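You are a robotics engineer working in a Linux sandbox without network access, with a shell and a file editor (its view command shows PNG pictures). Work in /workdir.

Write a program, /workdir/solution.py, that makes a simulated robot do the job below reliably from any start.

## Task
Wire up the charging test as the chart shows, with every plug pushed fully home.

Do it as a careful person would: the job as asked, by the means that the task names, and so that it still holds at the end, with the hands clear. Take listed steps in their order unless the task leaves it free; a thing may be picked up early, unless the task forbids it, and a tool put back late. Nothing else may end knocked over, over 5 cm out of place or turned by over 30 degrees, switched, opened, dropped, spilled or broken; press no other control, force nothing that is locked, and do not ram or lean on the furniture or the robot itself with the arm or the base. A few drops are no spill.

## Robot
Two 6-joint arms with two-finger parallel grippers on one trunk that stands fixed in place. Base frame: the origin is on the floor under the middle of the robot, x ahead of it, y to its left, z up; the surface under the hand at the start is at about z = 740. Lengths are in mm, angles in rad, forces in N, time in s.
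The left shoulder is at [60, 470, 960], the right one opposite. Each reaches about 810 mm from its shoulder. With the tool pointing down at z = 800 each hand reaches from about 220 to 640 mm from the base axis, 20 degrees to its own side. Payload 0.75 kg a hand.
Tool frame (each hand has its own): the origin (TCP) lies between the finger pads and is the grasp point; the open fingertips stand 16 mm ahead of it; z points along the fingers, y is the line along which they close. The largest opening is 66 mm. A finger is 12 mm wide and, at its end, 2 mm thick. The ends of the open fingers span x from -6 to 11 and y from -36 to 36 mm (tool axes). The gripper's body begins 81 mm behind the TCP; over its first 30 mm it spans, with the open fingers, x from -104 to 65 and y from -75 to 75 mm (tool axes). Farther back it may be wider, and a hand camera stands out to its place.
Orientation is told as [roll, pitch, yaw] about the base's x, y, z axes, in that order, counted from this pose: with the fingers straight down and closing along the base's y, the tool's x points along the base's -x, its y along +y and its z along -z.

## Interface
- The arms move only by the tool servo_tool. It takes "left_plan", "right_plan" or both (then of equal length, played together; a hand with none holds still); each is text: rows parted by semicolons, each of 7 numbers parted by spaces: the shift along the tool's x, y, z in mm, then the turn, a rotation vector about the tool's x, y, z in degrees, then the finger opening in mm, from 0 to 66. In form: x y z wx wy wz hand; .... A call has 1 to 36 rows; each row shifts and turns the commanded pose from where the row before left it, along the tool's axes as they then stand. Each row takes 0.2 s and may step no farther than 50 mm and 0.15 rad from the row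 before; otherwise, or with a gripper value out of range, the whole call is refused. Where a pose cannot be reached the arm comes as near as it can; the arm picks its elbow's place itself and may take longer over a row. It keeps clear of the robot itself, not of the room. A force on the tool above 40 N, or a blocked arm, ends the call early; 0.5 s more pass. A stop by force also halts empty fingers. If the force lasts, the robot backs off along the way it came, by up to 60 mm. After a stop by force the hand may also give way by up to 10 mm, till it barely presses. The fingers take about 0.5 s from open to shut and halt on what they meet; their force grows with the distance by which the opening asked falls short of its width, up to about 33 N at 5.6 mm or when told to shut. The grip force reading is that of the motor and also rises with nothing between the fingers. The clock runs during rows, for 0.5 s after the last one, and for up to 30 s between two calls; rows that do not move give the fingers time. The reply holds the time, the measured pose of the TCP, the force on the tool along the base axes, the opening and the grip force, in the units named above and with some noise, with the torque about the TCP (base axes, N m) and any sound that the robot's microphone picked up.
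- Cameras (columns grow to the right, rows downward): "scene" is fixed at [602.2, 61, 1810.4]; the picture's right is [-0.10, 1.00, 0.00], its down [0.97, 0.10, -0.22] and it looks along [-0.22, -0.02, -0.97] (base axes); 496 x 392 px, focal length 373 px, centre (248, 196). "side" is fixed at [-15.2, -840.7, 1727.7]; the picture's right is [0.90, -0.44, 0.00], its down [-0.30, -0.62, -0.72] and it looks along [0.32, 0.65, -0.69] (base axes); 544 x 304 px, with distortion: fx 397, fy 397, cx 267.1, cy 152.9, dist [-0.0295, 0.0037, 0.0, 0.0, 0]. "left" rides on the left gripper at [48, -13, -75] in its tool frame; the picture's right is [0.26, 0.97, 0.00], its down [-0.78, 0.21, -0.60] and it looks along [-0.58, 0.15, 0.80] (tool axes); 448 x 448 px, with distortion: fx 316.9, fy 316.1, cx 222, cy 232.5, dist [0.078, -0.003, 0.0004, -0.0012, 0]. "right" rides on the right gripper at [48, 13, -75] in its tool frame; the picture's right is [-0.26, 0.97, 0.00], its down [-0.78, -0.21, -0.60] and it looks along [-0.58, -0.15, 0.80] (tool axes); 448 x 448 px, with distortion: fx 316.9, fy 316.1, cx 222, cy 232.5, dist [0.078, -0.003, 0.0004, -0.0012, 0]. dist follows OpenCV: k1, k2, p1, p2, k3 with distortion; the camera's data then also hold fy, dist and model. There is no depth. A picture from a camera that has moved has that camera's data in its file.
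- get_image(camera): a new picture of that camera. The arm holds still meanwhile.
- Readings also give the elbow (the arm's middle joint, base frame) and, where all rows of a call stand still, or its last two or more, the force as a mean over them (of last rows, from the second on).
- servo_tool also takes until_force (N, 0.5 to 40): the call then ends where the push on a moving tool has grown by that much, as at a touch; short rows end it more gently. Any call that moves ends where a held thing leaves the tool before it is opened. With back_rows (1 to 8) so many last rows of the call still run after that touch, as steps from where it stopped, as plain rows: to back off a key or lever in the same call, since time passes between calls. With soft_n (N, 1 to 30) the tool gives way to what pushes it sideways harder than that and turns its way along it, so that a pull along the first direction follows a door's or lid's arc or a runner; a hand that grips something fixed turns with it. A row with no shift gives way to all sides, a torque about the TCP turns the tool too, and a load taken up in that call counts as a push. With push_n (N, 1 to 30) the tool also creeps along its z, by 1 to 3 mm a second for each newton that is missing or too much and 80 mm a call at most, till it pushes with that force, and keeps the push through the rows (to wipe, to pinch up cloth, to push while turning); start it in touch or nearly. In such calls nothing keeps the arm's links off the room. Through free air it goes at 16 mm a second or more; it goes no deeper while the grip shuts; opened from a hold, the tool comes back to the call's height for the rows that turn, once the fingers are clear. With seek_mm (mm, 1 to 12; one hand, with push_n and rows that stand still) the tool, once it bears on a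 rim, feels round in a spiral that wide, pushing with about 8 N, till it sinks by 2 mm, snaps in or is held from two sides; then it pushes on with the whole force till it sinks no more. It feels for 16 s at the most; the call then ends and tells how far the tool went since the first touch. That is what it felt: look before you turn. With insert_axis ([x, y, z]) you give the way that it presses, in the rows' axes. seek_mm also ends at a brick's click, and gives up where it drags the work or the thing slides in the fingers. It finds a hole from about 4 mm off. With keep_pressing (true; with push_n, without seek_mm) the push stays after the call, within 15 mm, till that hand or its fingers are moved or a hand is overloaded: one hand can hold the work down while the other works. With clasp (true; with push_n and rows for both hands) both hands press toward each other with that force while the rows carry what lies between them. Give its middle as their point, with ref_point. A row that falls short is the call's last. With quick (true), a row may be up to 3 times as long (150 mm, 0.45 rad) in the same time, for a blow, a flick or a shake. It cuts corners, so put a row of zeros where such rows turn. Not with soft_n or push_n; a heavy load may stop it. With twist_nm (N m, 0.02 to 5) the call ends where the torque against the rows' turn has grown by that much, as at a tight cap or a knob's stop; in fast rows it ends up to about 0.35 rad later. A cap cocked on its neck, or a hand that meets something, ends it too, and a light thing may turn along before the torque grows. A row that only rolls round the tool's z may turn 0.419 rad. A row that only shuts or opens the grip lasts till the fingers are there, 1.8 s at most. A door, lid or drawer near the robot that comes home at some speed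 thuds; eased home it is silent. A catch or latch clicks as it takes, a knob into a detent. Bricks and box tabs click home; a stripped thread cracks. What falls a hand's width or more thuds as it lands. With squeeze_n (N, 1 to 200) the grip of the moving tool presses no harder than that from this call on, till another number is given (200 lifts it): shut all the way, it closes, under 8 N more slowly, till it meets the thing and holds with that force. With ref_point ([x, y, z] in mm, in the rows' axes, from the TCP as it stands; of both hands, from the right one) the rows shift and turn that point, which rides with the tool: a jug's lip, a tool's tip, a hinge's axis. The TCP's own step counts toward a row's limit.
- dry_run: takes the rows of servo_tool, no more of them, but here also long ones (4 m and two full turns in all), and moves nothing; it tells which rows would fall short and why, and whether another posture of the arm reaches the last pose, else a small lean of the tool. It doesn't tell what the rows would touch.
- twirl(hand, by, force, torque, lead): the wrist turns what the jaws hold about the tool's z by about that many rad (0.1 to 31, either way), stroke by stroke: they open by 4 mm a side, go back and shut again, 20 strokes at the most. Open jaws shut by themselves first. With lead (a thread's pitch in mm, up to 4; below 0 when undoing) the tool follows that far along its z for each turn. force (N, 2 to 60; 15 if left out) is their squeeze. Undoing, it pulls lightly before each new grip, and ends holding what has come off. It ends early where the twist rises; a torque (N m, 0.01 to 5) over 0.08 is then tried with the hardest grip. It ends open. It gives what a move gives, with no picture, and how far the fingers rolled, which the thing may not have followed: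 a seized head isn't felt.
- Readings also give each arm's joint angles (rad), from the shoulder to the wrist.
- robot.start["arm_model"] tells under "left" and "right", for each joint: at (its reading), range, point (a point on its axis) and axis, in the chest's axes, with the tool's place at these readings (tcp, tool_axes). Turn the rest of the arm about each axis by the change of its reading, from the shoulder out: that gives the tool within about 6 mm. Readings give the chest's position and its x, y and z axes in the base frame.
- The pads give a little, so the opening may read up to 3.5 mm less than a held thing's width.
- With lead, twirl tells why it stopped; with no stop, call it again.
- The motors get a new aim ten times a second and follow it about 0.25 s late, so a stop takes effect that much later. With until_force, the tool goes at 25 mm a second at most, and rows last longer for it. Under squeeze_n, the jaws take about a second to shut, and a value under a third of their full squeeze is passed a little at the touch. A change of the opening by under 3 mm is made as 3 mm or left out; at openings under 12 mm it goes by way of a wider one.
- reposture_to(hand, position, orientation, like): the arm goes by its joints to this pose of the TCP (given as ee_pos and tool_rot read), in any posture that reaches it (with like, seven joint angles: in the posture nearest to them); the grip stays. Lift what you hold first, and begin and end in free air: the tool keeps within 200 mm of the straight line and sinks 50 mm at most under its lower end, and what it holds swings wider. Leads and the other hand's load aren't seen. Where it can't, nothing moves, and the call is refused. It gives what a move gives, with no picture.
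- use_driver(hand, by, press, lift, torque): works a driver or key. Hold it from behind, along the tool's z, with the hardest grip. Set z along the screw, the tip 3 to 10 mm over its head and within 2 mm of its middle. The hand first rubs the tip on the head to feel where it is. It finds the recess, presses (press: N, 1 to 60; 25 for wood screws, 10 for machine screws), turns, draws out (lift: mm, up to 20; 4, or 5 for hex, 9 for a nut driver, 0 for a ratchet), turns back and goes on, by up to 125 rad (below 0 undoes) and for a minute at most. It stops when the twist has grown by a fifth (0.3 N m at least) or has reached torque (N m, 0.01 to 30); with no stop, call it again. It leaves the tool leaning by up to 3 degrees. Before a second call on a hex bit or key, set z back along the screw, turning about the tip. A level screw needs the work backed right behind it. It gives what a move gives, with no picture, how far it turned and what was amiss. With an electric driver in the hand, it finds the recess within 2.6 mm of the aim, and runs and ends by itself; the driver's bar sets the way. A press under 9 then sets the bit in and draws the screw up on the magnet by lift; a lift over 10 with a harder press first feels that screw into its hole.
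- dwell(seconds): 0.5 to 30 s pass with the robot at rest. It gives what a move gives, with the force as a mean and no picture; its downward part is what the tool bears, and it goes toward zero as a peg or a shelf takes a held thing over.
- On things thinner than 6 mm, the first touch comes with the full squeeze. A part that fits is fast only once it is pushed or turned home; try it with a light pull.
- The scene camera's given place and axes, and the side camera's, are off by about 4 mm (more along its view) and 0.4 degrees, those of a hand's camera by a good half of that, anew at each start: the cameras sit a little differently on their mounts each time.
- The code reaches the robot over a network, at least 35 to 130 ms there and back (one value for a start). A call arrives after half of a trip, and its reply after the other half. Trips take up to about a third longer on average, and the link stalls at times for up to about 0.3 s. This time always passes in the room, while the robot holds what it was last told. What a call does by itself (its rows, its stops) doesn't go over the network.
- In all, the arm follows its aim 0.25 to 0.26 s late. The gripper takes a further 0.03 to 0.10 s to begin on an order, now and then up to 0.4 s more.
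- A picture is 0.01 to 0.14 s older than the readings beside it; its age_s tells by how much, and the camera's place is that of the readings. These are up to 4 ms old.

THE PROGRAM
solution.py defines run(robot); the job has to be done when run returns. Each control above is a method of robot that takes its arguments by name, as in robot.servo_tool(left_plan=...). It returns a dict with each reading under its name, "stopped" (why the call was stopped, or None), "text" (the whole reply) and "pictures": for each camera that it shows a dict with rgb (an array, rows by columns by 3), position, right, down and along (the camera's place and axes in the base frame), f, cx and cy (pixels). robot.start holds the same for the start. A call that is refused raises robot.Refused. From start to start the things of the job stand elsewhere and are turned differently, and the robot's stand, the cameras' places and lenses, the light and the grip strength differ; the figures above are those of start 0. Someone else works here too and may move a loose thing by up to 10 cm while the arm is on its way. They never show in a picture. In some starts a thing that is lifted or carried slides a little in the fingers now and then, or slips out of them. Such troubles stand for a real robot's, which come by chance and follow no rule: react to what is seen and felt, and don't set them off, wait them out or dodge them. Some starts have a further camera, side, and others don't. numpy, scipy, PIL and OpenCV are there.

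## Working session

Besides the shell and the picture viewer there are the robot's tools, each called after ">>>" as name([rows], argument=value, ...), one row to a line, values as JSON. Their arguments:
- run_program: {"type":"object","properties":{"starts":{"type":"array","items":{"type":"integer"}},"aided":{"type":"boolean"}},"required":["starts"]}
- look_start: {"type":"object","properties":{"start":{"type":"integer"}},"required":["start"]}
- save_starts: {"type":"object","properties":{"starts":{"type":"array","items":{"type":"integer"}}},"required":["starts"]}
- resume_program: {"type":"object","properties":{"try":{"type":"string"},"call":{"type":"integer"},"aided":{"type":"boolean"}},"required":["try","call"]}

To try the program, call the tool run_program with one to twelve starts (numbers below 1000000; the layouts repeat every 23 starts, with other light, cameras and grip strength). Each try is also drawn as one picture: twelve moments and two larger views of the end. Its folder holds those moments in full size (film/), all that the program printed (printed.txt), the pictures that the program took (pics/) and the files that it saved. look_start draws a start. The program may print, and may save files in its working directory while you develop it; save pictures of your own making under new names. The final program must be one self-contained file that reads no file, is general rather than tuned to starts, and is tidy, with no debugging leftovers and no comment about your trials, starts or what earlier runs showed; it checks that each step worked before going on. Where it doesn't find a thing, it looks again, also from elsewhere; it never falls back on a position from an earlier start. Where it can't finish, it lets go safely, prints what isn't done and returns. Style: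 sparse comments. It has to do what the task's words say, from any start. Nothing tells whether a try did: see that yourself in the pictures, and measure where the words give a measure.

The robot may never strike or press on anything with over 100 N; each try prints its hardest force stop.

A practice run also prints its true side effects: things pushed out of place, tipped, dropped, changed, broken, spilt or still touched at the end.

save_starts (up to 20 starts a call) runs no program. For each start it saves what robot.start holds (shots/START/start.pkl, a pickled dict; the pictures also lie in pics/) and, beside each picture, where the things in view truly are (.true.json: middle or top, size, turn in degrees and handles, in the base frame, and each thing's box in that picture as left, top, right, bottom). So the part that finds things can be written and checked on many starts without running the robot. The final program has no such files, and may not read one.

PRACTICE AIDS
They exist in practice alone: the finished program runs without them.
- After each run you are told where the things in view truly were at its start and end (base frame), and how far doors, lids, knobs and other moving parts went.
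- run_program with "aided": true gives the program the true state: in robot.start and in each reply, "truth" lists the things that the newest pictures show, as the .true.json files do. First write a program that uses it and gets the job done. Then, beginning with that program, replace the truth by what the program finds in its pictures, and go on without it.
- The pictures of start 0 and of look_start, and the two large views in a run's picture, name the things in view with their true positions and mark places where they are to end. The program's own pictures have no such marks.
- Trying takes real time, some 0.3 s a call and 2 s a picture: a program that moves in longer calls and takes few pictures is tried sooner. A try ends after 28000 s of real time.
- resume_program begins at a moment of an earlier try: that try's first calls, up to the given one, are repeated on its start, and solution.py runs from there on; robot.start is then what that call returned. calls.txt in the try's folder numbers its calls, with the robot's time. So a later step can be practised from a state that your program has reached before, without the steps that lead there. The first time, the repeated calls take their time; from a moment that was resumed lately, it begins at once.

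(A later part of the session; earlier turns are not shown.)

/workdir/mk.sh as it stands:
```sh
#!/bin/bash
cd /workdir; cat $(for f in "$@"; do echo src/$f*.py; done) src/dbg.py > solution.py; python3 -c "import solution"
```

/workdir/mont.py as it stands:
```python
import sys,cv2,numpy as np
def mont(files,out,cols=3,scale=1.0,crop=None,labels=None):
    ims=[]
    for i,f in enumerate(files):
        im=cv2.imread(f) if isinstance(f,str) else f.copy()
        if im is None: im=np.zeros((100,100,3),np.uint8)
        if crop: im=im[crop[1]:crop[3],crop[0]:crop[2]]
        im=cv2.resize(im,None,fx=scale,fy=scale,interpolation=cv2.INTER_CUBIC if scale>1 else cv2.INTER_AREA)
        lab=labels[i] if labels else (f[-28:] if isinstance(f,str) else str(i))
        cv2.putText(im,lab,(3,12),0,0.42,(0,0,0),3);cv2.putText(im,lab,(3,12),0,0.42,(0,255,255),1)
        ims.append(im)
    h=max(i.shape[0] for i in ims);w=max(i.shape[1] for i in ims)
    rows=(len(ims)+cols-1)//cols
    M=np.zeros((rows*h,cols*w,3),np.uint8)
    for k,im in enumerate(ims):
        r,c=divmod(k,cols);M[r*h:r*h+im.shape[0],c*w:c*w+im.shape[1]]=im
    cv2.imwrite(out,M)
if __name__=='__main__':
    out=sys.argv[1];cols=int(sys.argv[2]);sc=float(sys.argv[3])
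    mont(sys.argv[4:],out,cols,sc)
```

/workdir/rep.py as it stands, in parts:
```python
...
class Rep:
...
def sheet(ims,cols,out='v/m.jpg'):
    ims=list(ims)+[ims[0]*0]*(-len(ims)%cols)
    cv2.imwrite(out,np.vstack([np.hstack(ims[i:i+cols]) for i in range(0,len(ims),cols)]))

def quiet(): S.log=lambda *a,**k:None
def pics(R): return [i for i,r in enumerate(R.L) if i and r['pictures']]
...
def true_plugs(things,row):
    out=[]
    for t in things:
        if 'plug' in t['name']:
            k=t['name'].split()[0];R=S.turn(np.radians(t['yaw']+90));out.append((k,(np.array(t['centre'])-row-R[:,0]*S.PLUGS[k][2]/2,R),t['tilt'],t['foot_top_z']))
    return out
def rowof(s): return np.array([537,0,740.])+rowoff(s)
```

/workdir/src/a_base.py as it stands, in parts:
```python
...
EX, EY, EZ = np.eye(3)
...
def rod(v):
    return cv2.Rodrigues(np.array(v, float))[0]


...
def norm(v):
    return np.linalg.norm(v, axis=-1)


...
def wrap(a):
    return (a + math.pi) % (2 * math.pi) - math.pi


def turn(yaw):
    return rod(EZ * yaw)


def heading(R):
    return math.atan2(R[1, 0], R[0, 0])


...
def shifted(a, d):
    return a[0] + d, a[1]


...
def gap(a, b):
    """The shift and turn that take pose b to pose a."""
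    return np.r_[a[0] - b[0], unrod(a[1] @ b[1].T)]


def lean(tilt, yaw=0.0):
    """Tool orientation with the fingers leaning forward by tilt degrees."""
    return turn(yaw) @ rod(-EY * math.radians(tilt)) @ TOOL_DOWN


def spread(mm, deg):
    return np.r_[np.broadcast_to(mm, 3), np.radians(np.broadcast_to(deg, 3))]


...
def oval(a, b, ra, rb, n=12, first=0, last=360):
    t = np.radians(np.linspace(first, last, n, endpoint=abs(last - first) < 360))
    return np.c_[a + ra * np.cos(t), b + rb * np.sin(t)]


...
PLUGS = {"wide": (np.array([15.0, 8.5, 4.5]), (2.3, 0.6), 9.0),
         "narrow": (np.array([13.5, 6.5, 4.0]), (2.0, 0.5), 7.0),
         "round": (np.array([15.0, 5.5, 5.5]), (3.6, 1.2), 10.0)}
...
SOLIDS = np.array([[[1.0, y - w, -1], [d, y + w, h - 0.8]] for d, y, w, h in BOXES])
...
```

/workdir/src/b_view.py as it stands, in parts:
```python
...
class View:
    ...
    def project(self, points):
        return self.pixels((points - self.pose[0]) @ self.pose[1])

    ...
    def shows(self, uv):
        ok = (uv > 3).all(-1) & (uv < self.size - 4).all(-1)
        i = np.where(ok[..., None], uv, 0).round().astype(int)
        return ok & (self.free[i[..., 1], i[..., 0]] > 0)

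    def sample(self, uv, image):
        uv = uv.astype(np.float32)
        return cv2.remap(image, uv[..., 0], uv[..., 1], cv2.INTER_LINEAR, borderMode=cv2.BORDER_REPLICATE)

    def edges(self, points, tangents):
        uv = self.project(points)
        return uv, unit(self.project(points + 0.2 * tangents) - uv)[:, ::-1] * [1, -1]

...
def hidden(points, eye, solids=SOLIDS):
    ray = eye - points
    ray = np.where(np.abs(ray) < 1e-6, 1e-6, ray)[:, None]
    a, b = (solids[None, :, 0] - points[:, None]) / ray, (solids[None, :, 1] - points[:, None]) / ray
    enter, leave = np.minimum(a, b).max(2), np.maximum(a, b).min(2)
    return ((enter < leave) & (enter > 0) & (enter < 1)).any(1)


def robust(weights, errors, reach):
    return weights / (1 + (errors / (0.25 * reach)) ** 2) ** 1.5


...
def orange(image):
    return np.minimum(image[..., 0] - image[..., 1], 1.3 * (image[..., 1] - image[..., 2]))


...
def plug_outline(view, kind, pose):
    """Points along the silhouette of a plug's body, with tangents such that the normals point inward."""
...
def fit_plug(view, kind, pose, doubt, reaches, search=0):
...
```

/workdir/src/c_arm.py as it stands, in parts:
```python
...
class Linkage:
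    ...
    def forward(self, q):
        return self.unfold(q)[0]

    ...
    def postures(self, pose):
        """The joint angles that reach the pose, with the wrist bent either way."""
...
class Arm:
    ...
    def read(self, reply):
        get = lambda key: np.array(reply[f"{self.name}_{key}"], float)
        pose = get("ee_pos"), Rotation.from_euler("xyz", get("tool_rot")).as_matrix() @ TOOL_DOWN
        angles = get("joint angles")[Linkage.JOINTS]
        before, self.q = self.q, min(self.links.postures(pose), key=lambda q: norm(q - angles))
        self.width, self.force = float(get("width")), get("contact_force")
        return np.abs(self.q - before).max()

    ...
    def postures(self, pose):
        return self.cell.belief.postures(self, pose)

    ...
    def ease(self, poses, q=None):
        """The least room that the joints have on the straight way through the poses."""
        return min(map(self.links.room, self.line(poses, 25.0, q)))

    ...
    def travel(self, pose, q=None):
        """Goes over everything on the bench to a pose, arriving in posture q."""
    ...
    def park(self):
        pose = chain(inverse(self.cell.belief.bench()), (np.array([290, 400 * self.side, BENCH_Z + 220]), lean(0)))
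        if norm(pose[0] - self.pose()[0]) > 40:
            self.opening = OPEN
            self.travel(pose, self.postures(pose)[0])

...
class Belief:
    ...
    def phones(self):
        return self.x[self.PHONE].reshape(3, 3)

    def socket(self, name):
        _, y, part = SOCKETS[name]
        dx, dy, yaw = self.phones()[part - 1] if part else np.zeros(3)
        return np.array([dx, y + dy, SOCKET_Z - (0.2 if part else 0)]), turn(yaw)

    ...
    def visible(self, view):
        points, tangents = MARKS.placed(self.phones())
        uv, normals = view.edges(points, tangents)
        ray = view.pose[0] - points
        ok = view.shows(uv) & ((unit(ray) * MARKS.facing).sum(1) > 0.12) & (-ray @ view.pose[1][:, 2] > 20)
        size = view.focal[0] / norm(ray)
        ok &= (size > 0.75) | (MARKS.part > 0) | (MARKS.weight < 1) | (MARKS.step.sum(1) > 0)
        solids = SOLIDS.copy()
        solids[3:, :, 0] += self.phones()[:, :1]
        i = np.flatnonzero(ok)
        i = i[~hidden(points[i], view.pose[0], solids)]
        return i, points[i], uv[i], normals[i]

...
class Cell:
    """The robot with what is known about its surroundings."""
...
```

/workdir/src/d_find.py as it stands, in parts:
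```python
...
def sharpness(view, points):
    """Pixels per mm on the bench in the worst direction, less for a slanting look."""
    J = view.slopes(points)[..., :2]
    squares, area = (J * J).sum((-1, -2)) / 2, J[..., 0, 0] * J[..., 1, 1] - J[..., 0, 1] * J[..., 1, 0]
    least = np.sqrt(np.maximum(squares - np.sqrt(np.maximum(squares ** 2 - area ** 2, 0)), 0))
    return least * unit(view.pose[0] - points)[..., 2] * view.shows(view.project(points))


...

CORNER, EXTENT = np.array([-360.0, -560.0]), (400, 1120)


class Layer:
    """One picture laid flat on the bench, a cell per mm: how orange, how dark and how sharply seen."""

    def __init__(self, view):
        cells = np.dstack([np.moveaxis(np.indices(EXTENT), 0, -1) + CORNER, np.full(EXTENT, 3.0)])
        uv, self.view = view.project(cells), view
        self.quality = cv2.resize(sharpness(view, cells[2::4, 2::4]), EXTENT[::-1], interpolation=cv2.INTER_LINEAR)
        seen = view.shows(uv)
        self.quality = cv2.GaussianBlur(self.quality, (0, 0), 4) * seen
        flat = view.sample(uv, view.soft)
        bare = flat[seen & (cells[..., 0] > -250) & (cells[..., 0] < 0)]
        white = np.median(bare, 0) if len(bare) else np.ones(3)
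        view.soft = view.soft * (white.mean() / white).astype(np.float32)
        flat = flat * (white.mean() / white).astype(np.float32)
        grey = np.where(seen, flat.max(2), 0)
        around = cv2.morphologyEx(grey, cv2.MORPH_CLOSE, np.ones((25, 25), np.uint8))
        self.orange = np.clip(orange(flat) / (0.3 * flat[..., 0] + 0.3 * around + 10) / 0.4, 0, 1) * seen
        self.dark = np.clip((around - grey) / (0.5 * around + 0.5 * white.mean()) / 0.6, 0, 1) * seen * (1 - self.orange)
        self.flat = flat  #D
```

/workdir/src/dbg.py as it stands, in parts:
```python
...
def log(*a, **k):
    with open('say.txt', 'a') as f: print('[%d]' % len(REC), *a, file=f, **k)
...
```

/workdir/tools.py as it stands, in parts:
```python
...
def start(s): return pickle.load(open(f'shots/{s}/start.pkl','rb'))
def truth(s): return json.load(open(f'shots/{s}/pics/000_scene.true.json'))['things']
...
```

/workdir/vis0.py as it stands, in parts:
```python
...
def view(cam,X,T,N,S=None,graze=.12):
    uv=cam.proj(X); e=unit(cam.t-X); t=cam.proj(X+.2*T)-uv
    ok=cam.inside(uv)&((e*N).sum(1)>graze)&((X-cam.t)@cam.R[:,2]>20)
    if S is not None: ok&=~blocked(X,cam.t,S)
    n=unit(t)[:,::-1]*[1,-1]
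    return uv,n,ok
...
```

View /workdir/v/m.jpg

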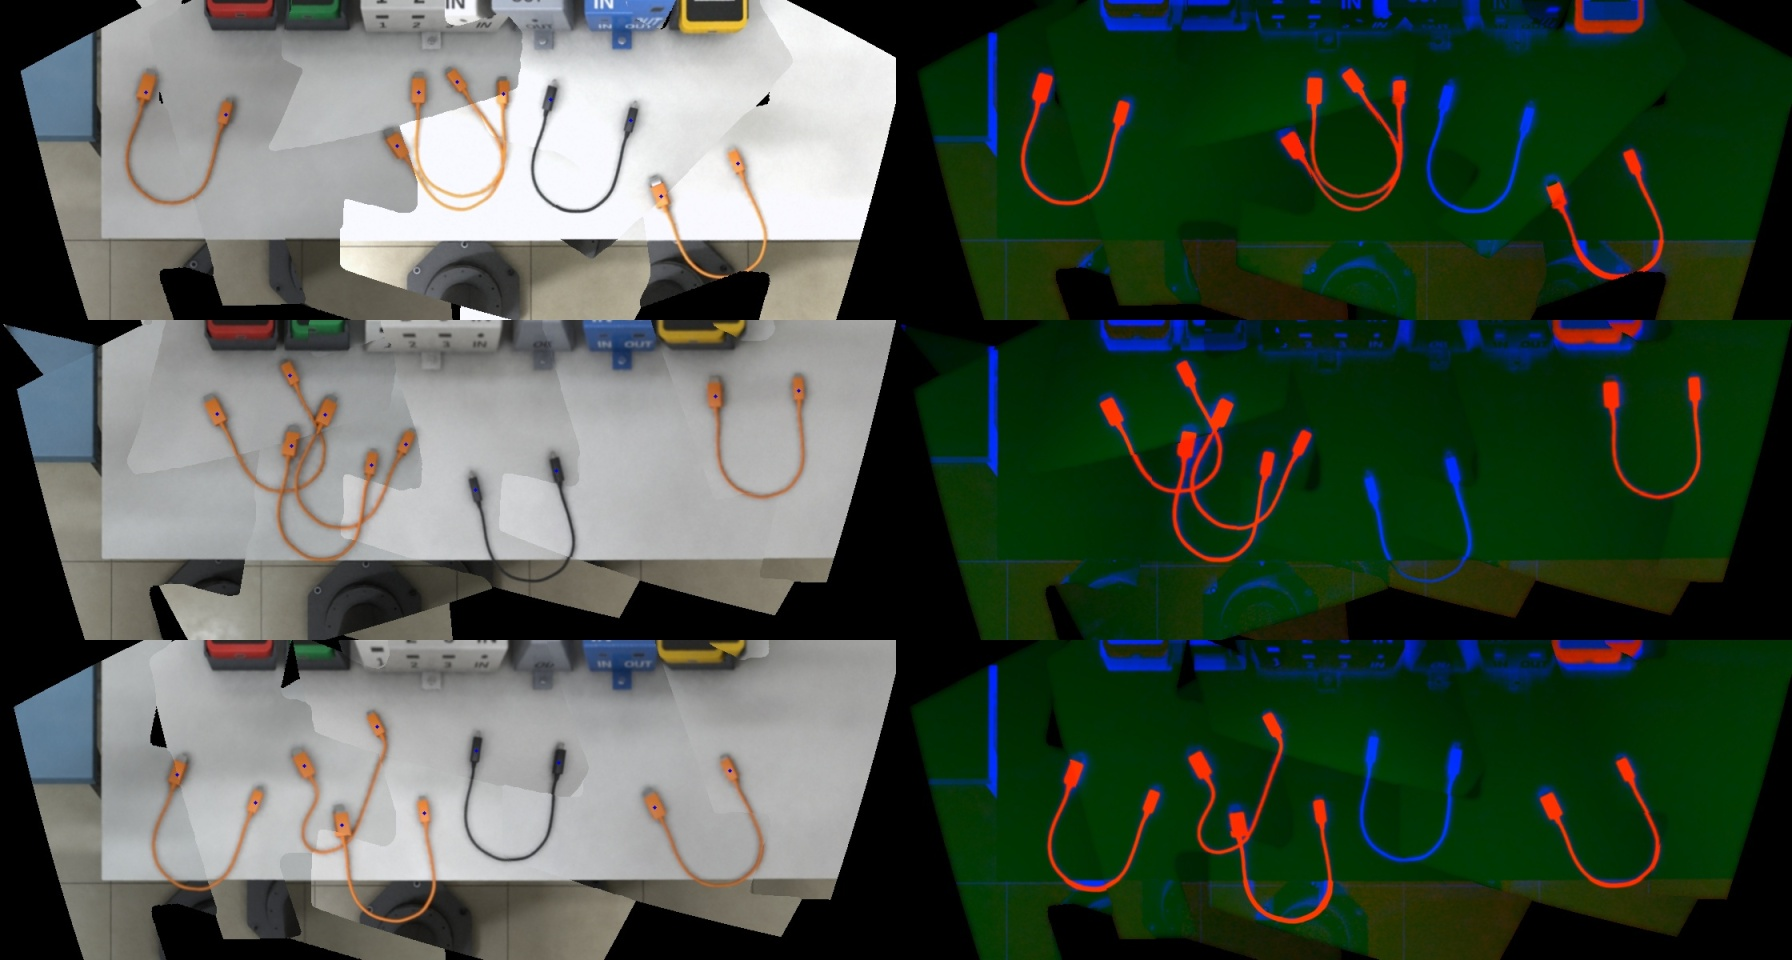

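```bash
cd /workdir && python3 - <<'E'
p='src/d_find.py';s=open(p).read()
s=s[:s.index('CORNER, EXTENT')]
s+='''class Layer:
    """One picture laid flat on the bench, a cell per mm: how orange, how dark and how sharply seen."""
    CORNER, EXTENT = np.array([-360.0, -560.0]), (400, 1120)

    def __init__(self, view, solids):
        cells = np.dstack([np.moveaxis(np.indices(self.EXTENT), 0, -1) + self.CORNER, np.full(self.EXTENT, 3.0)])
        uv, coarse, self.view = view.project(cells), cells[2::4, 2::4], view
        behind = hidden(coarse.reshape(-1, 3), view.pose[0], solids + [[-3] * 3, [3] * 3]) | within(coarse.reshape(-1, 3), solids, 3)
        maps = np.dstack([sharpness(view, coarse), behind.reshape(coarse.shape[:2])])
        sharp, behind = np.moveaxis(cv2.resize(maps, self.EXTENT[::-1]), 2, 0)
        seen = view.shows(uv) & (behind < 0.5)
        self.quality = cv2.GaussianBlur(sharp, (0, 0), 6).astype(np.float32) * seen
        flat = view.sample(uv, view.soft)
        bare = flat[seen & (cells[..., 0] > -250)]
        white = np.median(bare, 0) + 1 if len(bare) else np.ones(3, np.float32)
        view.soft, flat = view.soft * white.mean() / white, flat * white.mean() / white
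        grey = np.where(seen, flat.max(2), 0)
        around = cv2.morphologyEx(grey, cv2.MORPH_CLOSE, np.ones((25, 25), np.uint8))
        self.orange = np.clip(orange(flat) / (flat[..., 0] + 20) / 0.28 - 0.2, 0, 1) * seen
        self.dark = np.clip((around - grey) / (around + white.mean()) / 0.25 - 0.3, 0, 1) * seen * (1 - self.orange)
        self.flat = flat  #D

    @classmethod
    def index(cls, points):
        i = np.clip((points[..., :2] - cls.CORNER).round().astype(int), 0, np.array(cls.EXTENT) - 1)
        return i[..., 0], i[..., 1]


class Plug:
    def __init__(self, kind, pose, score=1.0, socket=None):
        self.kind, self.pose, self.score, self.socket = kind, pose, score, socket
        self.half, _, self.nose = PLUGS[kind]

    def tail(self):
        return self.pose[0] - self.pose[1][:, 0] * self.half[0]

    def upright(self):
        return abs(self.pose[1][2, 2]) > 0.7

    def near(self, other, reach=8.0):
        return self.kind == other.kind and norm(self.pose[0] - other.pose[0]) < reach


def contrast(view, kind, pose):
    """How well a plug's outline parts its colour from the surroundings, from 0 to 1."""
    uv, normals = view.edges(*plug_outline(view, kind, pose))
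    ok, size = view.shows(uv), view.focal[0] / norm(pose[0] - view.pose[0])
    if ok.mean() < 0.5:
        return 0.0
    inner, outer, far = (view.sample((uv + normals * d)[None, ok], view.soft)[0]
                         for d in (0.6 + 0.5 * size, -0.6 - 0.5 * size, -2 - 3 * size))
    if kind == "round":
        step = (outer.mean(1) - inner.mean(1)) / (0.5 * np.median(far) + 5)
    else:
        step = (orange(inner) / (inner[:, 0] + 20) - np.maximum(orange(outer) / (outer[:, 0] + 20), 0)) / 0.25
    return float(np.clip(step, 0, 1).mean())


def identify(view, kinds, place, yaw, slack=2.0, search=0):
    """The plug, of these kinds and lying flat or on its side, that best explains the picture at a place."""
    found = []
    for kind, roll in itertools.product(kinds, (0, 1)):
        if not (roll and kind == "round"):
            pose = np.r_[place[:2], PLUGS[kind][0][2 - roll]], turn(yaw) @ rod(EX * roll * math.pi / 2)
            R = np.kron(np.eye(2), turn(yaw))
            doubt = R @ np.diag(spread([slack, slack, 0.5], [2, 1, 8]) ** 2) @ R.T
            pose = fit_plug(view, kind, pose, doubt, (5, 4, 3, 2, 2) if search else (3, 2, 2), search)[0]
            found.append(Plug(kind, pose, contrast(view, kind, pose) * (1 - 0.1 * roll)))
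    log("   identify", place, [(p.kind, round(p.score, 2)) for p in found])  #D
    return max(found, key=lambda plug: plug.score)


class Survey:
    """The loose plugs on the bench and the cords between them, from pictures taken above it."""
    LENGTH, STEP = 306.0, 3.0

    def __init__(self, layers):
        self.layers = layers
        self.quality, self.cords = np.array([a.quality for a in layers]), np.array([a.orange for a in layers])
        best = self.quality.argmax(0)[None]
        self.orange = np.take_along_axis(self.cords, best, 0)[0]
        self.dark = np.take_along_axis(np.array([a.dark for a in layers]), best, 0)[0]
        self.plugs = []
        for image, kinds in ((self.orange, ("wide", "narrow")), (self.dark, ("round",))):
            for place, yaw in self.blobs(image, kinds[0] == "round"):
                cells = Layer.index(place + oval(0, 0, 14, 14))
                layer = max(layers, key=lambda a: a.quality[cells].min())
                plug = identify(layer.view, kinds, place, yaw)
                if plug.score > 0.45 and not any(norm(plug.pose[0] - p.pose[0]) < 8 for p in self.plugs):
                    self.plugs.append(plug)

    @staticmethod
    def blobs(image, black):
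        """Places and headings of things shaped like a plug with a cord at one end."""
        grid, scores = np.moveaxis(np.indices((81, 81)), 0, -1) - 40.0, []
        yaws, side = np.radians(np.arange(0, 360, 10)), 8 if black else 11
        for yaw in yaws:
            x, y = np.moveaxis(grid @ turn(yaw)[:2, :2], 2, 0)
            y = np.abs(y)
            zones = [(1.0, (np.abs(x) < 13) & (y < side - 4)), (-0.6, (np.abs(x) < 13) & (y > side) & (y < side + 4)),
                     (0.15, (x < -17) & (x > -30) & (y < 1.5)), (-0.25, (x < -18) & (x > -26) & (y > 5) & (y < 9)),
                     (-0.3, (x > 17 + 10 * black) & (x < 23 + 14 * black) & (y < 5))]
            scores.append(cv2.filter2D(image, -1, sum(w * z / z.sum() for w, z in zones).astype(np.float32)))
        scores = np.array(scores)
        best = scores.max(0)
        peaks = np.argwhere((best > 0.55) & (best == cv2.dilate(best, np.ones((17, 17), np.uint8))))
        peaks = sorted(map(tuple, peaks), key=lambda p: -best[p])[:16]
        log("blobs", [(p + Layer.CORNER, round(float(best[p]), 2)) for p in peaks])  #D
        return [(p + Layer.CORNER, yaws[scores[:, p[0], p[1]].argmax()]) for p in peaks]

    def cord_at(self, points, z):
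        """How much the pictures speak for a cord at these places and this height."""
        eyes = np.array([a.view.pose[0] for a in self.layers])[:, None]
        flat = points + (points - eyes[..., :2]) * (z - 3) / (eyes[..., 2:] - z)
        cells = np.arange(len(eyes))[:, None], *Layer.index(flat)
        weight = self.quality[cells] ** 8
        return ((self.cords[cells] * weight).sum(0) + 0.6e-5) / (weight.sum(0) + 1e-5)

    def trace(self, plug, ends):
        """Cost of the best smooth cord of the right length from a plug to each of the ends."""
        bends = np.radians([-24, -16, -10, -5, 0, 5, 10, 16, 24])
        place, way, cost = plug.tail()[None, :2], np.array([heading(plug.pose[1]) + math.pi]), np.zeros(1)
        best = np.full(len(ends), 60.0)
        trail, self.paths = [], [None] * len(ends)  #D
        for length in np.arange(self.STEP, self.LENGTH + 40, self.STEP):
            z = 3 + (plug.pose[0][2] - 4) * math.cos(min(length / 130, 1) * math.pi / 2) ** 2
            way = (way[:, None] + bends).ravel()
            place = np.repeat(place, len(bends), 0) + self.STEP * np.c_[np.cos(way), np.sin(way)]
            cost = (cost[:, None] + 6 * bends ** 2).ravel() + 2 * (1 - self.cord_at(place, z)) ** 2
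            order = np.argsort(cost)
            cell = np.c_[place / 1.5, way / 0.17][order].round().astype(int) @ [1000000, 1000, 1]
            keep = order[np.sort(np.unique(cell, return_index=True)[1])[:2500]]
            place, way, cost = place[keep], way[keep], cost[keep]
            trail.append((place, keep // len(bends)))  #D
            for i, end in enumerate(ends):
                miss = (norm(place - end.tail()[:2]) / 2.5) ** 2 + (wrap(way - heading(end.pose[1])) / 0.3) ** 2
                short = (length - self.LENGTH + 0.25 * (plug.pose[0][2] - 4)) / (9 if plug.socket else 5)
                total = (cost + miss).min() + 8 * math.log(1 + short ** 2 / 8)
                if total < best[i]: self.paths[i] = (trail[:], (cost + miss).argmin(), length)  #D
                best[i] = min(best[i], total)
        return best
'''
open(p,'w').write(s)
p='src/b_view.py';s=open(p).read()
s=s.replace('''def robust(''','''def within(points, solids, margin):
    points = points[:, None]
    return ((points > solids[:, 0] - margin) & (points < solids[:, 1] + margin)).all(2).any(1)


def robust(''')
open(p,'w').write(s)
p='src/c_arm.py';s=open(p).read()
s=s.replace('''        solids = SOLIDS.copy()
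        solids[3:, :, 0] += self.phones()[:, :1]
        i = np.flatnonzero(ok)
        i = i[~hidden(points[i], view.pose[0], solids)]''','''        i = np.flatnonzero(ok)
        i = i[~hidden(points[i], view.pose[0], self.solids())]''')
s=s.replace('''    def socket(self''','''    def solids(self):
        solids = SOLIDS.copy()
        solids[3:, :, 0] += self.phones()[:, :1]
        return solids

    def socket(self''')
open(p,'w').write(s)
E
./mk.sh a_ b_ c_ d_ y1
cat >> rep.py <<'E'
def path(p):
    trail,i,L=p;out=[]
    for place,par in trail[::-1]: out.append(place[i]);i=par[i]
    return np.array(out)
def mosaic(sv):
    b=sv.quality.argmax(0)
    return (np.take_along_axis(np.array([l.flat for l in sv.layers]),b[None,...,None],0)[0]*(sv.quality.max(0)>0)[...,None]).clip(0,255).astype(np.uint8)[...,::-1].copy()
def mark(im,p):
    for q in [p]:
        c=np.array([[1,1],[1,-1],[-1,-1],[-1,1]])*q.half[:2];c=np.r_[c[:1],[[q.half[0]+q.nose,0]],c[1:]]@q.pose[1][:2,:2].T+q.pose[0][:2]
        cv2.polylines(im,[((c-S.Layer.CORNER)[:,::-1]*16).astype(np.int32)],True,{'wide':(255,0,0),'narrow':(0,160,0),'round':(0,0,255)}[q.kind],1,cv2.LINE_AA,4)
E
cat > t4.py <<'E'
from rep import *
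import time
quiet()
ims=[]
for s in (0,3,5,10,16,19):
    R=Rep(f'013_start{s}');t=time.time()
    Ls=[S.Layer(seen(R,i),R.B.solids()) for i in pics(R)[6:]]
    if s==10: S.log=print
    sv=S.Survey(Ls);quiet();print('start',s,len(sv.plugs),time.time()-t)
    im=mosaic(sv);T=true_plugs(truth(s),rowof(s));idx={}
    for p in sv.plugs:
        j=min(range(10),key=lambda j:S.norm(T[j][1][0]-p.pose[0]));idx[id(p)]=j;d=S.gap(p.pose,T[j][1]);mark(im,p)
        print('  ',j,p.kind,p.kind==T[j][0],'%.2f'%p.score,d[:2],'%.0f'%np.degrees(S.wrap(S.heading(p.pose[1])-S.heading(T[j][1][1]))),p.upright(),end=';')
    W,N=[sorted([p for p in sv.plugs if p.kind==k],key=lambda p:idx[id(p)]) for k in('wide','narrow')];print()
    for w in W:
        t=time.time();c=sv.trace(w,N);print('   ',c,[p and p[2] for p in sv.paths],'%.1f'%(time.time()-t));pp=sv.paths[c.argmin()]
        if pp: cv2.polylines(im,[((path(pp)-S.Layer.CORNER)[:,::-1]*16).astype(np.int32)],False,(255,0,255),1,cv2.LINE_AA,4)
    ims+=[im[::-1,::-1]]
sheet(ims,2);cv2.imwrite('v/m.jpg',cv2.resize(cv2.imread('v/m.jpg'),None,fx=.8,fy=.8,interpolation=cv2.INTER_AREA))
E
python3 t4.py
```

```text
start 0 13 3.5034329891204834
   4 wide True 0.83 [1.16 0.35] -0 True;   0 wide True 0.81 [ 3.94 -0.7 ] 1 True;   2 wide True 0.72 [-0.39 -0.98] 0 True;   3 narrow True 0.85 [ 0.97 -0.47] 1 True;   1 narrow True 0.80 [ 1.05 -0.2 ] 1 True;   5 narrow True 0.71 [1.12 0.58] -1 True;   7 narrow True 0.76 [0.89 1.11] 1 True;   6 wide True 0.69 [0.63 1.62] 2 True;   9 round True 0.72 [ 0.34 -0.39] -0 True;   0 round False 0.46 [-54.29  60.93] -165 True;   8 round True 0.72 [1.04 0.4 ] 0 True;   0 round False 0.63 [62.15 60.64] 17 True;   0 round False 0.53 [17.86 60.58] 16 True;
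    [ 8.33 60.   60.   60.  ] [np.float64(294.0), None, None, None] 0.8
    [60.   20.42 34.31 60.  ] [None, np.float64(297.0), np.float64(264.0), None] 0.8
    [60.   29.59 21.73 60.  ] [None, np.float64(327.0), np.float64(297.0), None] 0.7
    [60.   60.   60.   13.59] [None, None, None, np.float64(297.0)] 0.8
start 3 14 3.9883031845092773
   6 wide True 0.84 [ 0.38 -0.69] 0 True;   4 wide True 0.74 [-0.14  0.01] 1 True;   2 wide True 0.72 [-0.12 -0.52] 1 True;   3 narrow True 0.76 [ 0.18 -0.44] -2 True;   5 narrow True 0.81 [0.42 0.24] 1 True;   0 wide True 0.68 [-0.25 -0.12] 0 True;   1 narrow True 0.65 [-0.07  0.32] 1 True;   0 narrow False 0.49 [-125.68   12.32] 76 False;   5 narrow True 0.60 [-52.68   4.91] 0 False;   2 narrow False 0.49 [-83.06 -77.5 ] 57 False;   0 round False 0.63 [137.98 181.68] 23 True;   8 round True 0.70 [ 0.16 -0.11] -1 True;   9 round True 0.69 [-0.31 -0.16] -0 True;   0 round False 0.50 [ 86.66 181.34] -158 True;
    [60.   13.84 60.   60.   60.   60.  ] [None, np.float64(294.0), None, None, None, None] 0.8
    [60.   60.   60.    9.53 27.26 37.46] [None, None, None, np.float64(297.0), np.float64(252.0), np.float64(198.0)] 0.8
    [60.   60.   60.   20.67  9.6  30.8 ] [None, None, None, np.float64(333.0), np.float64(303.0), np.float64(240.0)] 0.8
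    [60. 60. 60. 60. 60. 60.] [None, None, None, None, None, None] 0.8
start 5 10 3.456294536590576
   4 wide True 0.80 [0.29 0.53] 1 True;   0 wide True 0.79 [0.73 0.55] 1 True;   2 wide True 0.81 [0.23 0.01] 0 True;   3 narrow True 0.81 [0.42 0.1 ] 1 True;   6 wide True 0.68 [-0.53  0.82] -0 True;   7 narrow True 0.64 [-0.17 -0.31] 1 True;   5 narrow True 0.83 [0.61 0.53] 2 True;   1 narrow True 0.77 [ 0.63 -0.44] 1 True;   8 round True 0.78 [ 0.7  -0.17] -0 True;   9 round True 0.75 [0.31 0.2 ] -1 True;
    [ 8.26 60.   60.   60.  ] [np.float64(294.0), None, None, None] 0.7
    [60.    7.61 10.15 60.  ] [None, np.float64(297.0), np.float64(318.0), None] 0.7
    [60.   20.09  7.57 60.  ] [None, np.float64(273.0), np.float64(297.0), None] 0.7
    [60.   60.   60.   15.31] [None, None, None, np.float64(297.0)] 0.7
blobs [(array([-74., 291.]), 1.13), (array([-115.,  196.]), 1.12), (array([ -52., -335.]), 1.07), (array([-75., 152.]), 1.05), (array([-27., 196.]), 1.05), (array([ -46., -439.]), 1.04), (array([-140.,   96.]), 1.04), (array([-113.,   51.]), 1.02)]
   identify [-74. 291.] [('wide', 0.81), ('wide', 0.31), ('narrow', 0.49), ('narrow', 0.32)]
   identify [-115.  196.] [('wide', 0.77), ('wide', 0.39), ('narrow', 0.5), ('narrow', 0.37)]
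   identify [ -52. -335.] [('wide', 0.61), ('wide', 0.33), ('narrow', 0.44), ('narrow', 0.3)]
   identify [-75. 152.] [('wide', 0.73), ('wide', 0.32), ('narrow', 0.46), ('narrow', 0.39)]
   identify [-27. 196.] [('wide', 0.27), ('wide', 0.57), ('narrow', 0.81), ('narrow', 0.45)]
   identify [ -46. -439.] [('wide', 0.22), ('wide', 0.36), ('narrow', 0.66), ('narrow', 0.32)]
   identify [-140.   96.] [('wide', 0.26), ('wide', 0.36), ('narrow', 0.8), ('narrow', 0.38)]
   identify [-113.   51.] [('wide', 0.27), ('wide', 0.34), ('narrow', 0.79), ('narrow', 0.3)]
blobs [(array([-147., -137.]), 1.08), (array([-124.,  438.]), 1.06), (array([-171.,  -36.]), 1.06), (array([-11., 438.]), 1.04), (array([-42., 439.]), 0.76), (array([-58., 439.]), 0.75), (array([-226., -156.]), 0.7), (array([-190., -148.]), 0.62), (array([-235.,  -49.]), 0.61), (array([-212.,  -46.]), 0.59)]
   identify [-147. -137.] [('round', 0.61)]
   identify [-124.  438.] [('round', 0.46)]
   identify [-171.  -36.] [('round', 0.59)]
   identify [-11. 438.] [('round', 0.49)]
   identify [-42. 439.] [('round', 0.53)]
   identify [-58. 439.] [('round', 0.55)]
   identify [-226. -156.] [('round', 0.18)]
   identify [-190. -148.] [('round', 0.1)]
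   identify [-235.  -49.] [('round', 0.08)]
   identify [-212.  -46.] [('round', 0.34)]
start 10 14 3.2369589805603027
   0 wide True 0.81 [0.64 0.29] 1 True;   2 wide True 0.77 [0.9  0.63] 1 True;   6 wide True 0.61 [ 0.07 -0.31] 2 True;   4 wide True 0.73 [ 0.62 -1.55] -1 True;   1 narrow True 0.81 [ 0.67 -0.91] -1 True;   7 narrow True 0.66 [ 0.97 -0.47] -1 True;   3 narrow True 0.80 [ 0.39 -0.05] 1 True;   5 narrow True 0.79 [ 0.3  -0.17] 1 True;   9 round True 0.61 [ 0.57 -0.66] -1 True;   0 round False 0.46 [-46.98 148.49] 152 True;   8 round True 0.59 [ 0.11 -0.61] -0 True;   0 round False 0.49 [ 67.62 148.79] -27 True;   0 round False 0.53 [ 36.99 147.99] 154 True;   0 round False 0.55 [ 19.64 147.96] -27 True;
    [10.46 12.13 27.79 60.  ] [np.float64(297.0), np.float64(303.0), np.float64(342.0), None] 0.8
    [41.02 10.72 22.11 60.  ] [np.float64(213.0), np.float64(297.0), np.float64(333.0), None] 0.8
    [37.25 29.49 10.91 60.  ] [np.float64(237.0), np.float64(255.0), np.float64(297.0), None] 0.8
    [60.   60.   60.   21.25] [None, None, None, np.float64(294.0)] 0.8
start 16 13 3.5597758293151855
   0 wide True 0.70 [0.39 0.59] -0 True;   4 wide True 0.78 [-0.33  0.46] -1 True;   2 wide True 0.70 [0.49 0.37] -1 True;   6 wide True 0.82 [0.7  0.63] 0 True;   7 narrow True 0.85 [ 0.83 -0.21] -1 True;   5 narrow True 0.78 [ 0.16 -0.86] -2 True;   1 narrow True 0.68 [0.45 0.59] 0 True;   3 wide False 0.51 [ 0.41 -2.92] -1 True;   8 round True 0.91 [0.32 0.21] -0 True;   9 round True 0.86 [0.79 0.07] -0 True;   0 round False 0.53 [ 87.84 201.5 ] 18 True;   0 round False 0.53 [140.71 201.36] 18 True;   0 round False 0.53 [115.66 201.28] 18 True;
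    [12.38 60.   60.  ] [np.float64(297.0), None, None] 0.8
    [52.62 60.   60.  ] [np.float64(69.0), None, None] 0.8
    [ 7.04 29.5  60.  ] [np.float64(315.0), np.float64(240.0), None] 0.7
    [60.    7.07 60.  ] [None, np.float64(300.0), None] 0.7
    [60.   60.    6.15] [None, None, np.float64(297.0)] 0.7
start 19 13 3.42930269241333
   0 wide True 0.68 [ 0.39 -1.61] 1 True;   2 wide True 0.72 [ 0.17 -0.63] 0 True;   6 wide True 0.64 [ 0.48 -0.54] 1 True;   3 narrow True 0.71 [0.47 0.43] 1 True;   1 narrow True 0.65 [0.52 0.36] -0 True;   4 wide True 0.57 [-0.46 -0.69] -0 True;   5 narrow True 0.70 [ 0.68 -0.07] 1 True;   7 narrow True 0.67 [ 0.31 -0.28] 0 True;   0 round False 0.62 [122.99  98.88] 23 True;   8 round True 0.74 [0.56 0.02] -1 True;   9 round True 0.73 [0.55 0.3 ] -0 True;   1 round False 0.63 [-101.46   70.85] -77 True;   5 round False 0.54 [-100.24   -2.3 ] 154 True;
    [12.48 60.   60.   60.  ] [np.float64(294.0), None, None, None] 0.7
    [60.   20.97 60.   60.  ] [None, np.float64(294.0), None, None] 0.8
    [60.   60.    9.75 60.  ] [None, None, np.float64(294.0), None] 0.8
    [60.   60.   60.   15.04] [None, None, None, np.float64(294.0)] 0.8
```

```bash
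cd /workdir && python3 - <<'E'
from tools import *
mont([start(s)['pictures'][c]['rgb'][...,::-1].copy() for s,c in ((0,'side'),(13,'side'),(13,'scene'),(21,'scene'))],'v/a.jpg',2,1.3)
print(sorted((min(t['centre'][0] for t in truth(s) if 'plug' in t['name']),s) for s in range(23)))
E
```

```text
[(285.0, 8), (309.0, 13), (311.0, 3), (313.0, 9), (316.0, 18), (317.0, 21), (321.0, 11), (322.0, 12), (322.0, 15), (325.0, 7), (325.0, 16), (328.0, 6), (336.0, 0), (341.0, 17), (342.0, 14), (350.0, 2), (350.0, 19), (357.0, 4), (360.0, 5), (369.0, 10), (380.0, 20), (381.0, 1), (398.0, 22)]
```

View /workdir/v/a.jpg

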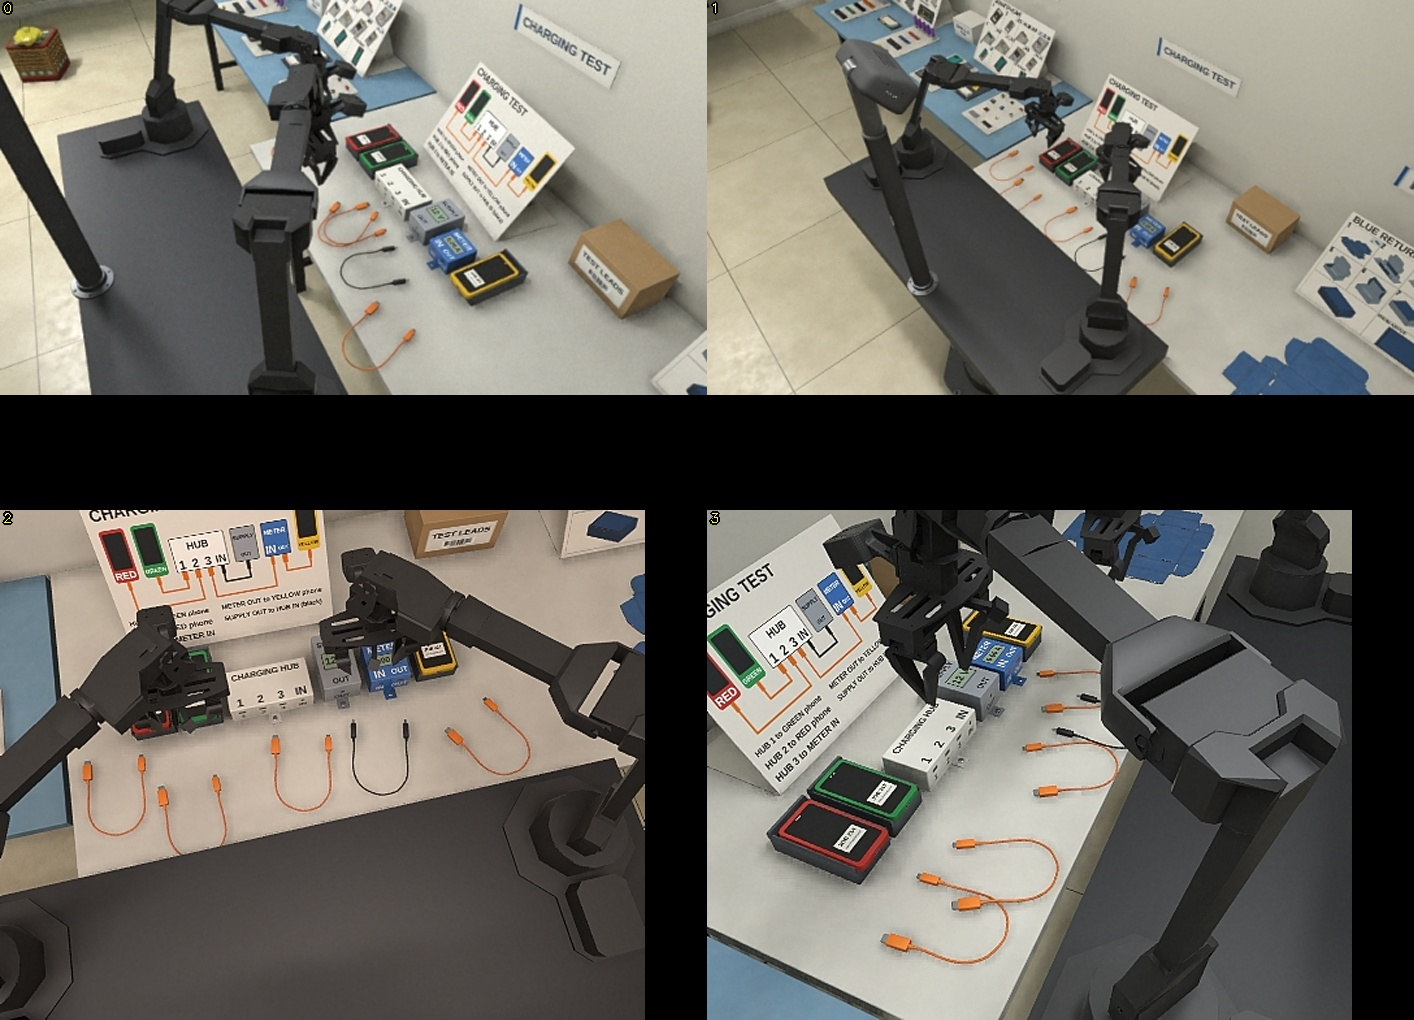

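```bash
cd /workdir && cat > src/y2.py <<'E'


def run(robot):
    cell=Cell(robot);arm=cell.arms['left'];cell.arms['right'].park()
    for y in (60,250,450):
      for tilt,yaw in ((40,0),(30,0),(15,0),(40,-40),(40,40)):
        top=(np.array([420.,y,130]),lean(tilt,math.radians(yaw)));low=(np.array([420.,y,18]),top[1])
        q=max(arm.postures(top),key=lambda q:arm.ease([low,shifted(low,-EX*150)],q))
        arm.travel(top,q)
        here=arm.links.forward(arm.aim);R=here[1];d=R.T@(np.array([420,y,758])-here[0]);s=R.T@(-EX*10)
        rows=[[*d,0,0,0,66]]+[[*s,0,0,0,66]]*24
        r=robot.dry_run(left_plan="; ".join(" ".join(f"{v:.3f}" for v in row) for row in rows))
        log(y,tilt,yaw,r['text'][:420].replace('\n',' | '))
E
./mk.sh a_ b_ c_ d_ y2
```

```text
(no output)
```

>>> run_program(starts=[0], aided=true)

```text
start 0: the program ran to its end; ended at 54 s after 39 calls; force stops 0; side effects: none; picture: runs/014_start0/film.png
truly, at the start (base frame, mm): charging lead middle [366.0, 351.0, 742.0]; wide plug middle [466.0, 376.0, 744.0], turned -106.0 degrees; narrow plug middle [437.0, 277.0, 744.0], turned -106.0 degrees; charging lead middle [367.0, -25.0, 742.0]; wide plug middle [398.0, 66.0, 744.0], turned -56.0 degrees; narrow plug middle [477.0, -9.0, 744.0], turned -54.0 degrees; charging lead middle [376.0, -16.0, 743.0]; wide plug middle [466.0, 36.0, 744.0], turned -92.0 degrees; narrow plug middle [463.0, -69.0, 744.0], turned -88.0 degrees; charging lead middle [274.0, -347.0, 741.0]; wide plug middle [336.0, -265.0, 744.0], turned -68.0 degrees; narrow plug middle [376.0, -361.0, 744.0], turned -68.0 degrees; power lead middle [357.0, -157.0, 742.0]; round plug middle [457.0, -130.0, 745.0], turned -105.0 degrees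; round plug middle [431.0, -230.0, 745.0], turned -105.0 degrees; cased phone middle [611.0, 163.0, 776.0], turned -90.0 degrees
truly, at the end (base frame, mm): charging lead middle [366.0, 351.0, 742.0]; wide plug middle [466.0, 376.0, 744.0], turned -106.0 degrees; narrow plug middle [437.0, 277.0, 744.0], turned -106.0 degrees; charging lead middle [367.0, -25.0, 742.0]; wide plug middle [398.0, 66.0, 744.0], turned -56.0 degrees; narrow plug middle [477.0, -9.0, 744.0], turned -54.0 degrees; charging lead middle [376.0, -16.0, 743.0]; wide plug middle [466.0, 36.0, 744.0], turned -92.0 degrees; narrow plug middle [463.0, -69.0, 744.0], turned -88.0 degrees; charging lead middle [274.0, -347.0, 741.0]; wide plug middle [336.0, -265.0, 744.0], turned -68.0 degrees; narrow plug middle [376.0, -361.0, 744.0], turned -68.0 degrees; power lead middle [357.0, -157.0, 742.0]; round plug middle [457.0, -130.0, 745.0], turned -105.0 degrees; round plug middle [431.0, -230.0, 745.0], turned -105.0 degrees; speaker cover middle [518.0, 600.0, 754.0], turned -90.0 degrees
```

```bash
cd /workdir && cut -c1-330 runs/014_start0/say.txt
```

```text
[2] 60 40 0 left hand would fall short: row 16, 17, 18, 19, 20, 21, 22, 23, 24, 25 (row 16: the arm would meet the robot's body; short by 7.0 mm and 0.0 rad; no clear posture reaches the last pose from here)
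[3] 60 30 0 left hand would fall short: row 17, 18, 19, 20, 21, 22, 23, 24, 25 (row 17: the arm would meet the robot's body; short by 11.0 mm and 0.0 rad; no clear posture reaches the last pose from here)
[4] 60 15 0 left hand would fall short: row 18, 19, 20, 21, 22, 23, 24, 25 (row 18: the arm would meet the robot's body; short by 10.0 mm and 0.0 rad; no clear posture reaches the last pose from here)
[5] 60 40 -40 left hand would fall short: row 16, 17, 18, 19, 20, 21, 22, 23, 24, 25 (row 16: the arm would meet the robot's body; short by 10.0 mm and 0.0 rad; no clear posture reaches the last pose from here)
[7] 60 40 40 left hand would fall short: row 15, 16, 17, 18, 19, 20, 21, 22, 23, 24, 25 (row 15: the arm would meet the robot's body; short by 5.0 mm and 0.0 rad; no clear posture reaches the last pose from here)
[8] 250 40 0 left hand would fall short: row 16, 17, 18, 19, 20, 21, 22, 23, 24, 25 (row 16: the arm would meet the robot's body; short by 12.0 mm and 0.0 rad; no clear posture reaches the last pose from here)
[9] 250 30 0 left hand would fall short: row 16, 17, 18, 19, 20, 21, 22, 23, 24, 25 (row 16: the arm would meet the robot's body; short by 6.0 mm and 0.0 rad; no clear posture reaches the last pose from here)
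[11] 250 15 0 left hand would fall short: row 17, 18, 19, 20, 21, 22, 23, 24, 25 (row 17: the arm would meet the robot's body; short by 5.0 mm and 0.0 rad; no clear posture reaches the last pose from here)
[13] 250 40 -40 left hand would fall short: row 15, 16, 17, 18, 19, 20, 21, 22, 23, 24, 25 (row 15: the arm would meet the robot's body; short by 6.0 mm and 0.0 rad; no clear posture reaches the last pose from here)
[15] 250 40 40 left hand would fall short: row 15, 16, 17, 18, 19, 20, 21, 22, 23, 24, 25 (row 15: the arm would meet the robot's body; short by 5.0 mm and 0.0 rad; no clear posture reaches the last pose from here)
[17] 450 40 0 left hand would fall short: row 13, 14, 15, 16, 17, 18, 19, 20, 21, 22, 23, 24, 25 (row 13: the arm would meet the robot's body; short by 8.0 mm and 0.0 rad; no clear posture reaches the last pose from here)
[19] 450 30 0 left hand would fall short: row 1, 2, 3, 4, 5, 6, 8, 9, 10, 11, 12, 13, 14, 15, 16, 17, 18, 19, 20, 21, 22, 23, 24, 25 (row 1: the arm can't take that pose from this posture; short by 71.0 mm and 0.0 rad; no clear posture reaches the last pose from here)
[20] 450 15 0 left hand would fall short: row 12, 13, 14, 15, 16, 17, 18, 19, 20, 21, 22, 23, 24, 25 (row 12: the arm can't take that pose from this posture; short by 6.0 mm and 0.0 rad; no clear posture reaches the last pose from here)
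[22] 450 40 -40 left hand would fall short: row 15, 16, 17, 18, 19, 20, 21, 22, 23, 24, 25 (row 15: the arm would meet the robot's body; short by 8.0 mm and 0.0 rad; no clear posture reaches the last pose from here)
[24] 450 40 40 left hand would fall short: row 15, 16, 17, 18, 19, 20, 21, 22, 23, 24, 25 (row 15: the arm would meet the robot's body; short by 7.0 mm and 0.0 rad; no clear posture reaches the last pose from here)
```

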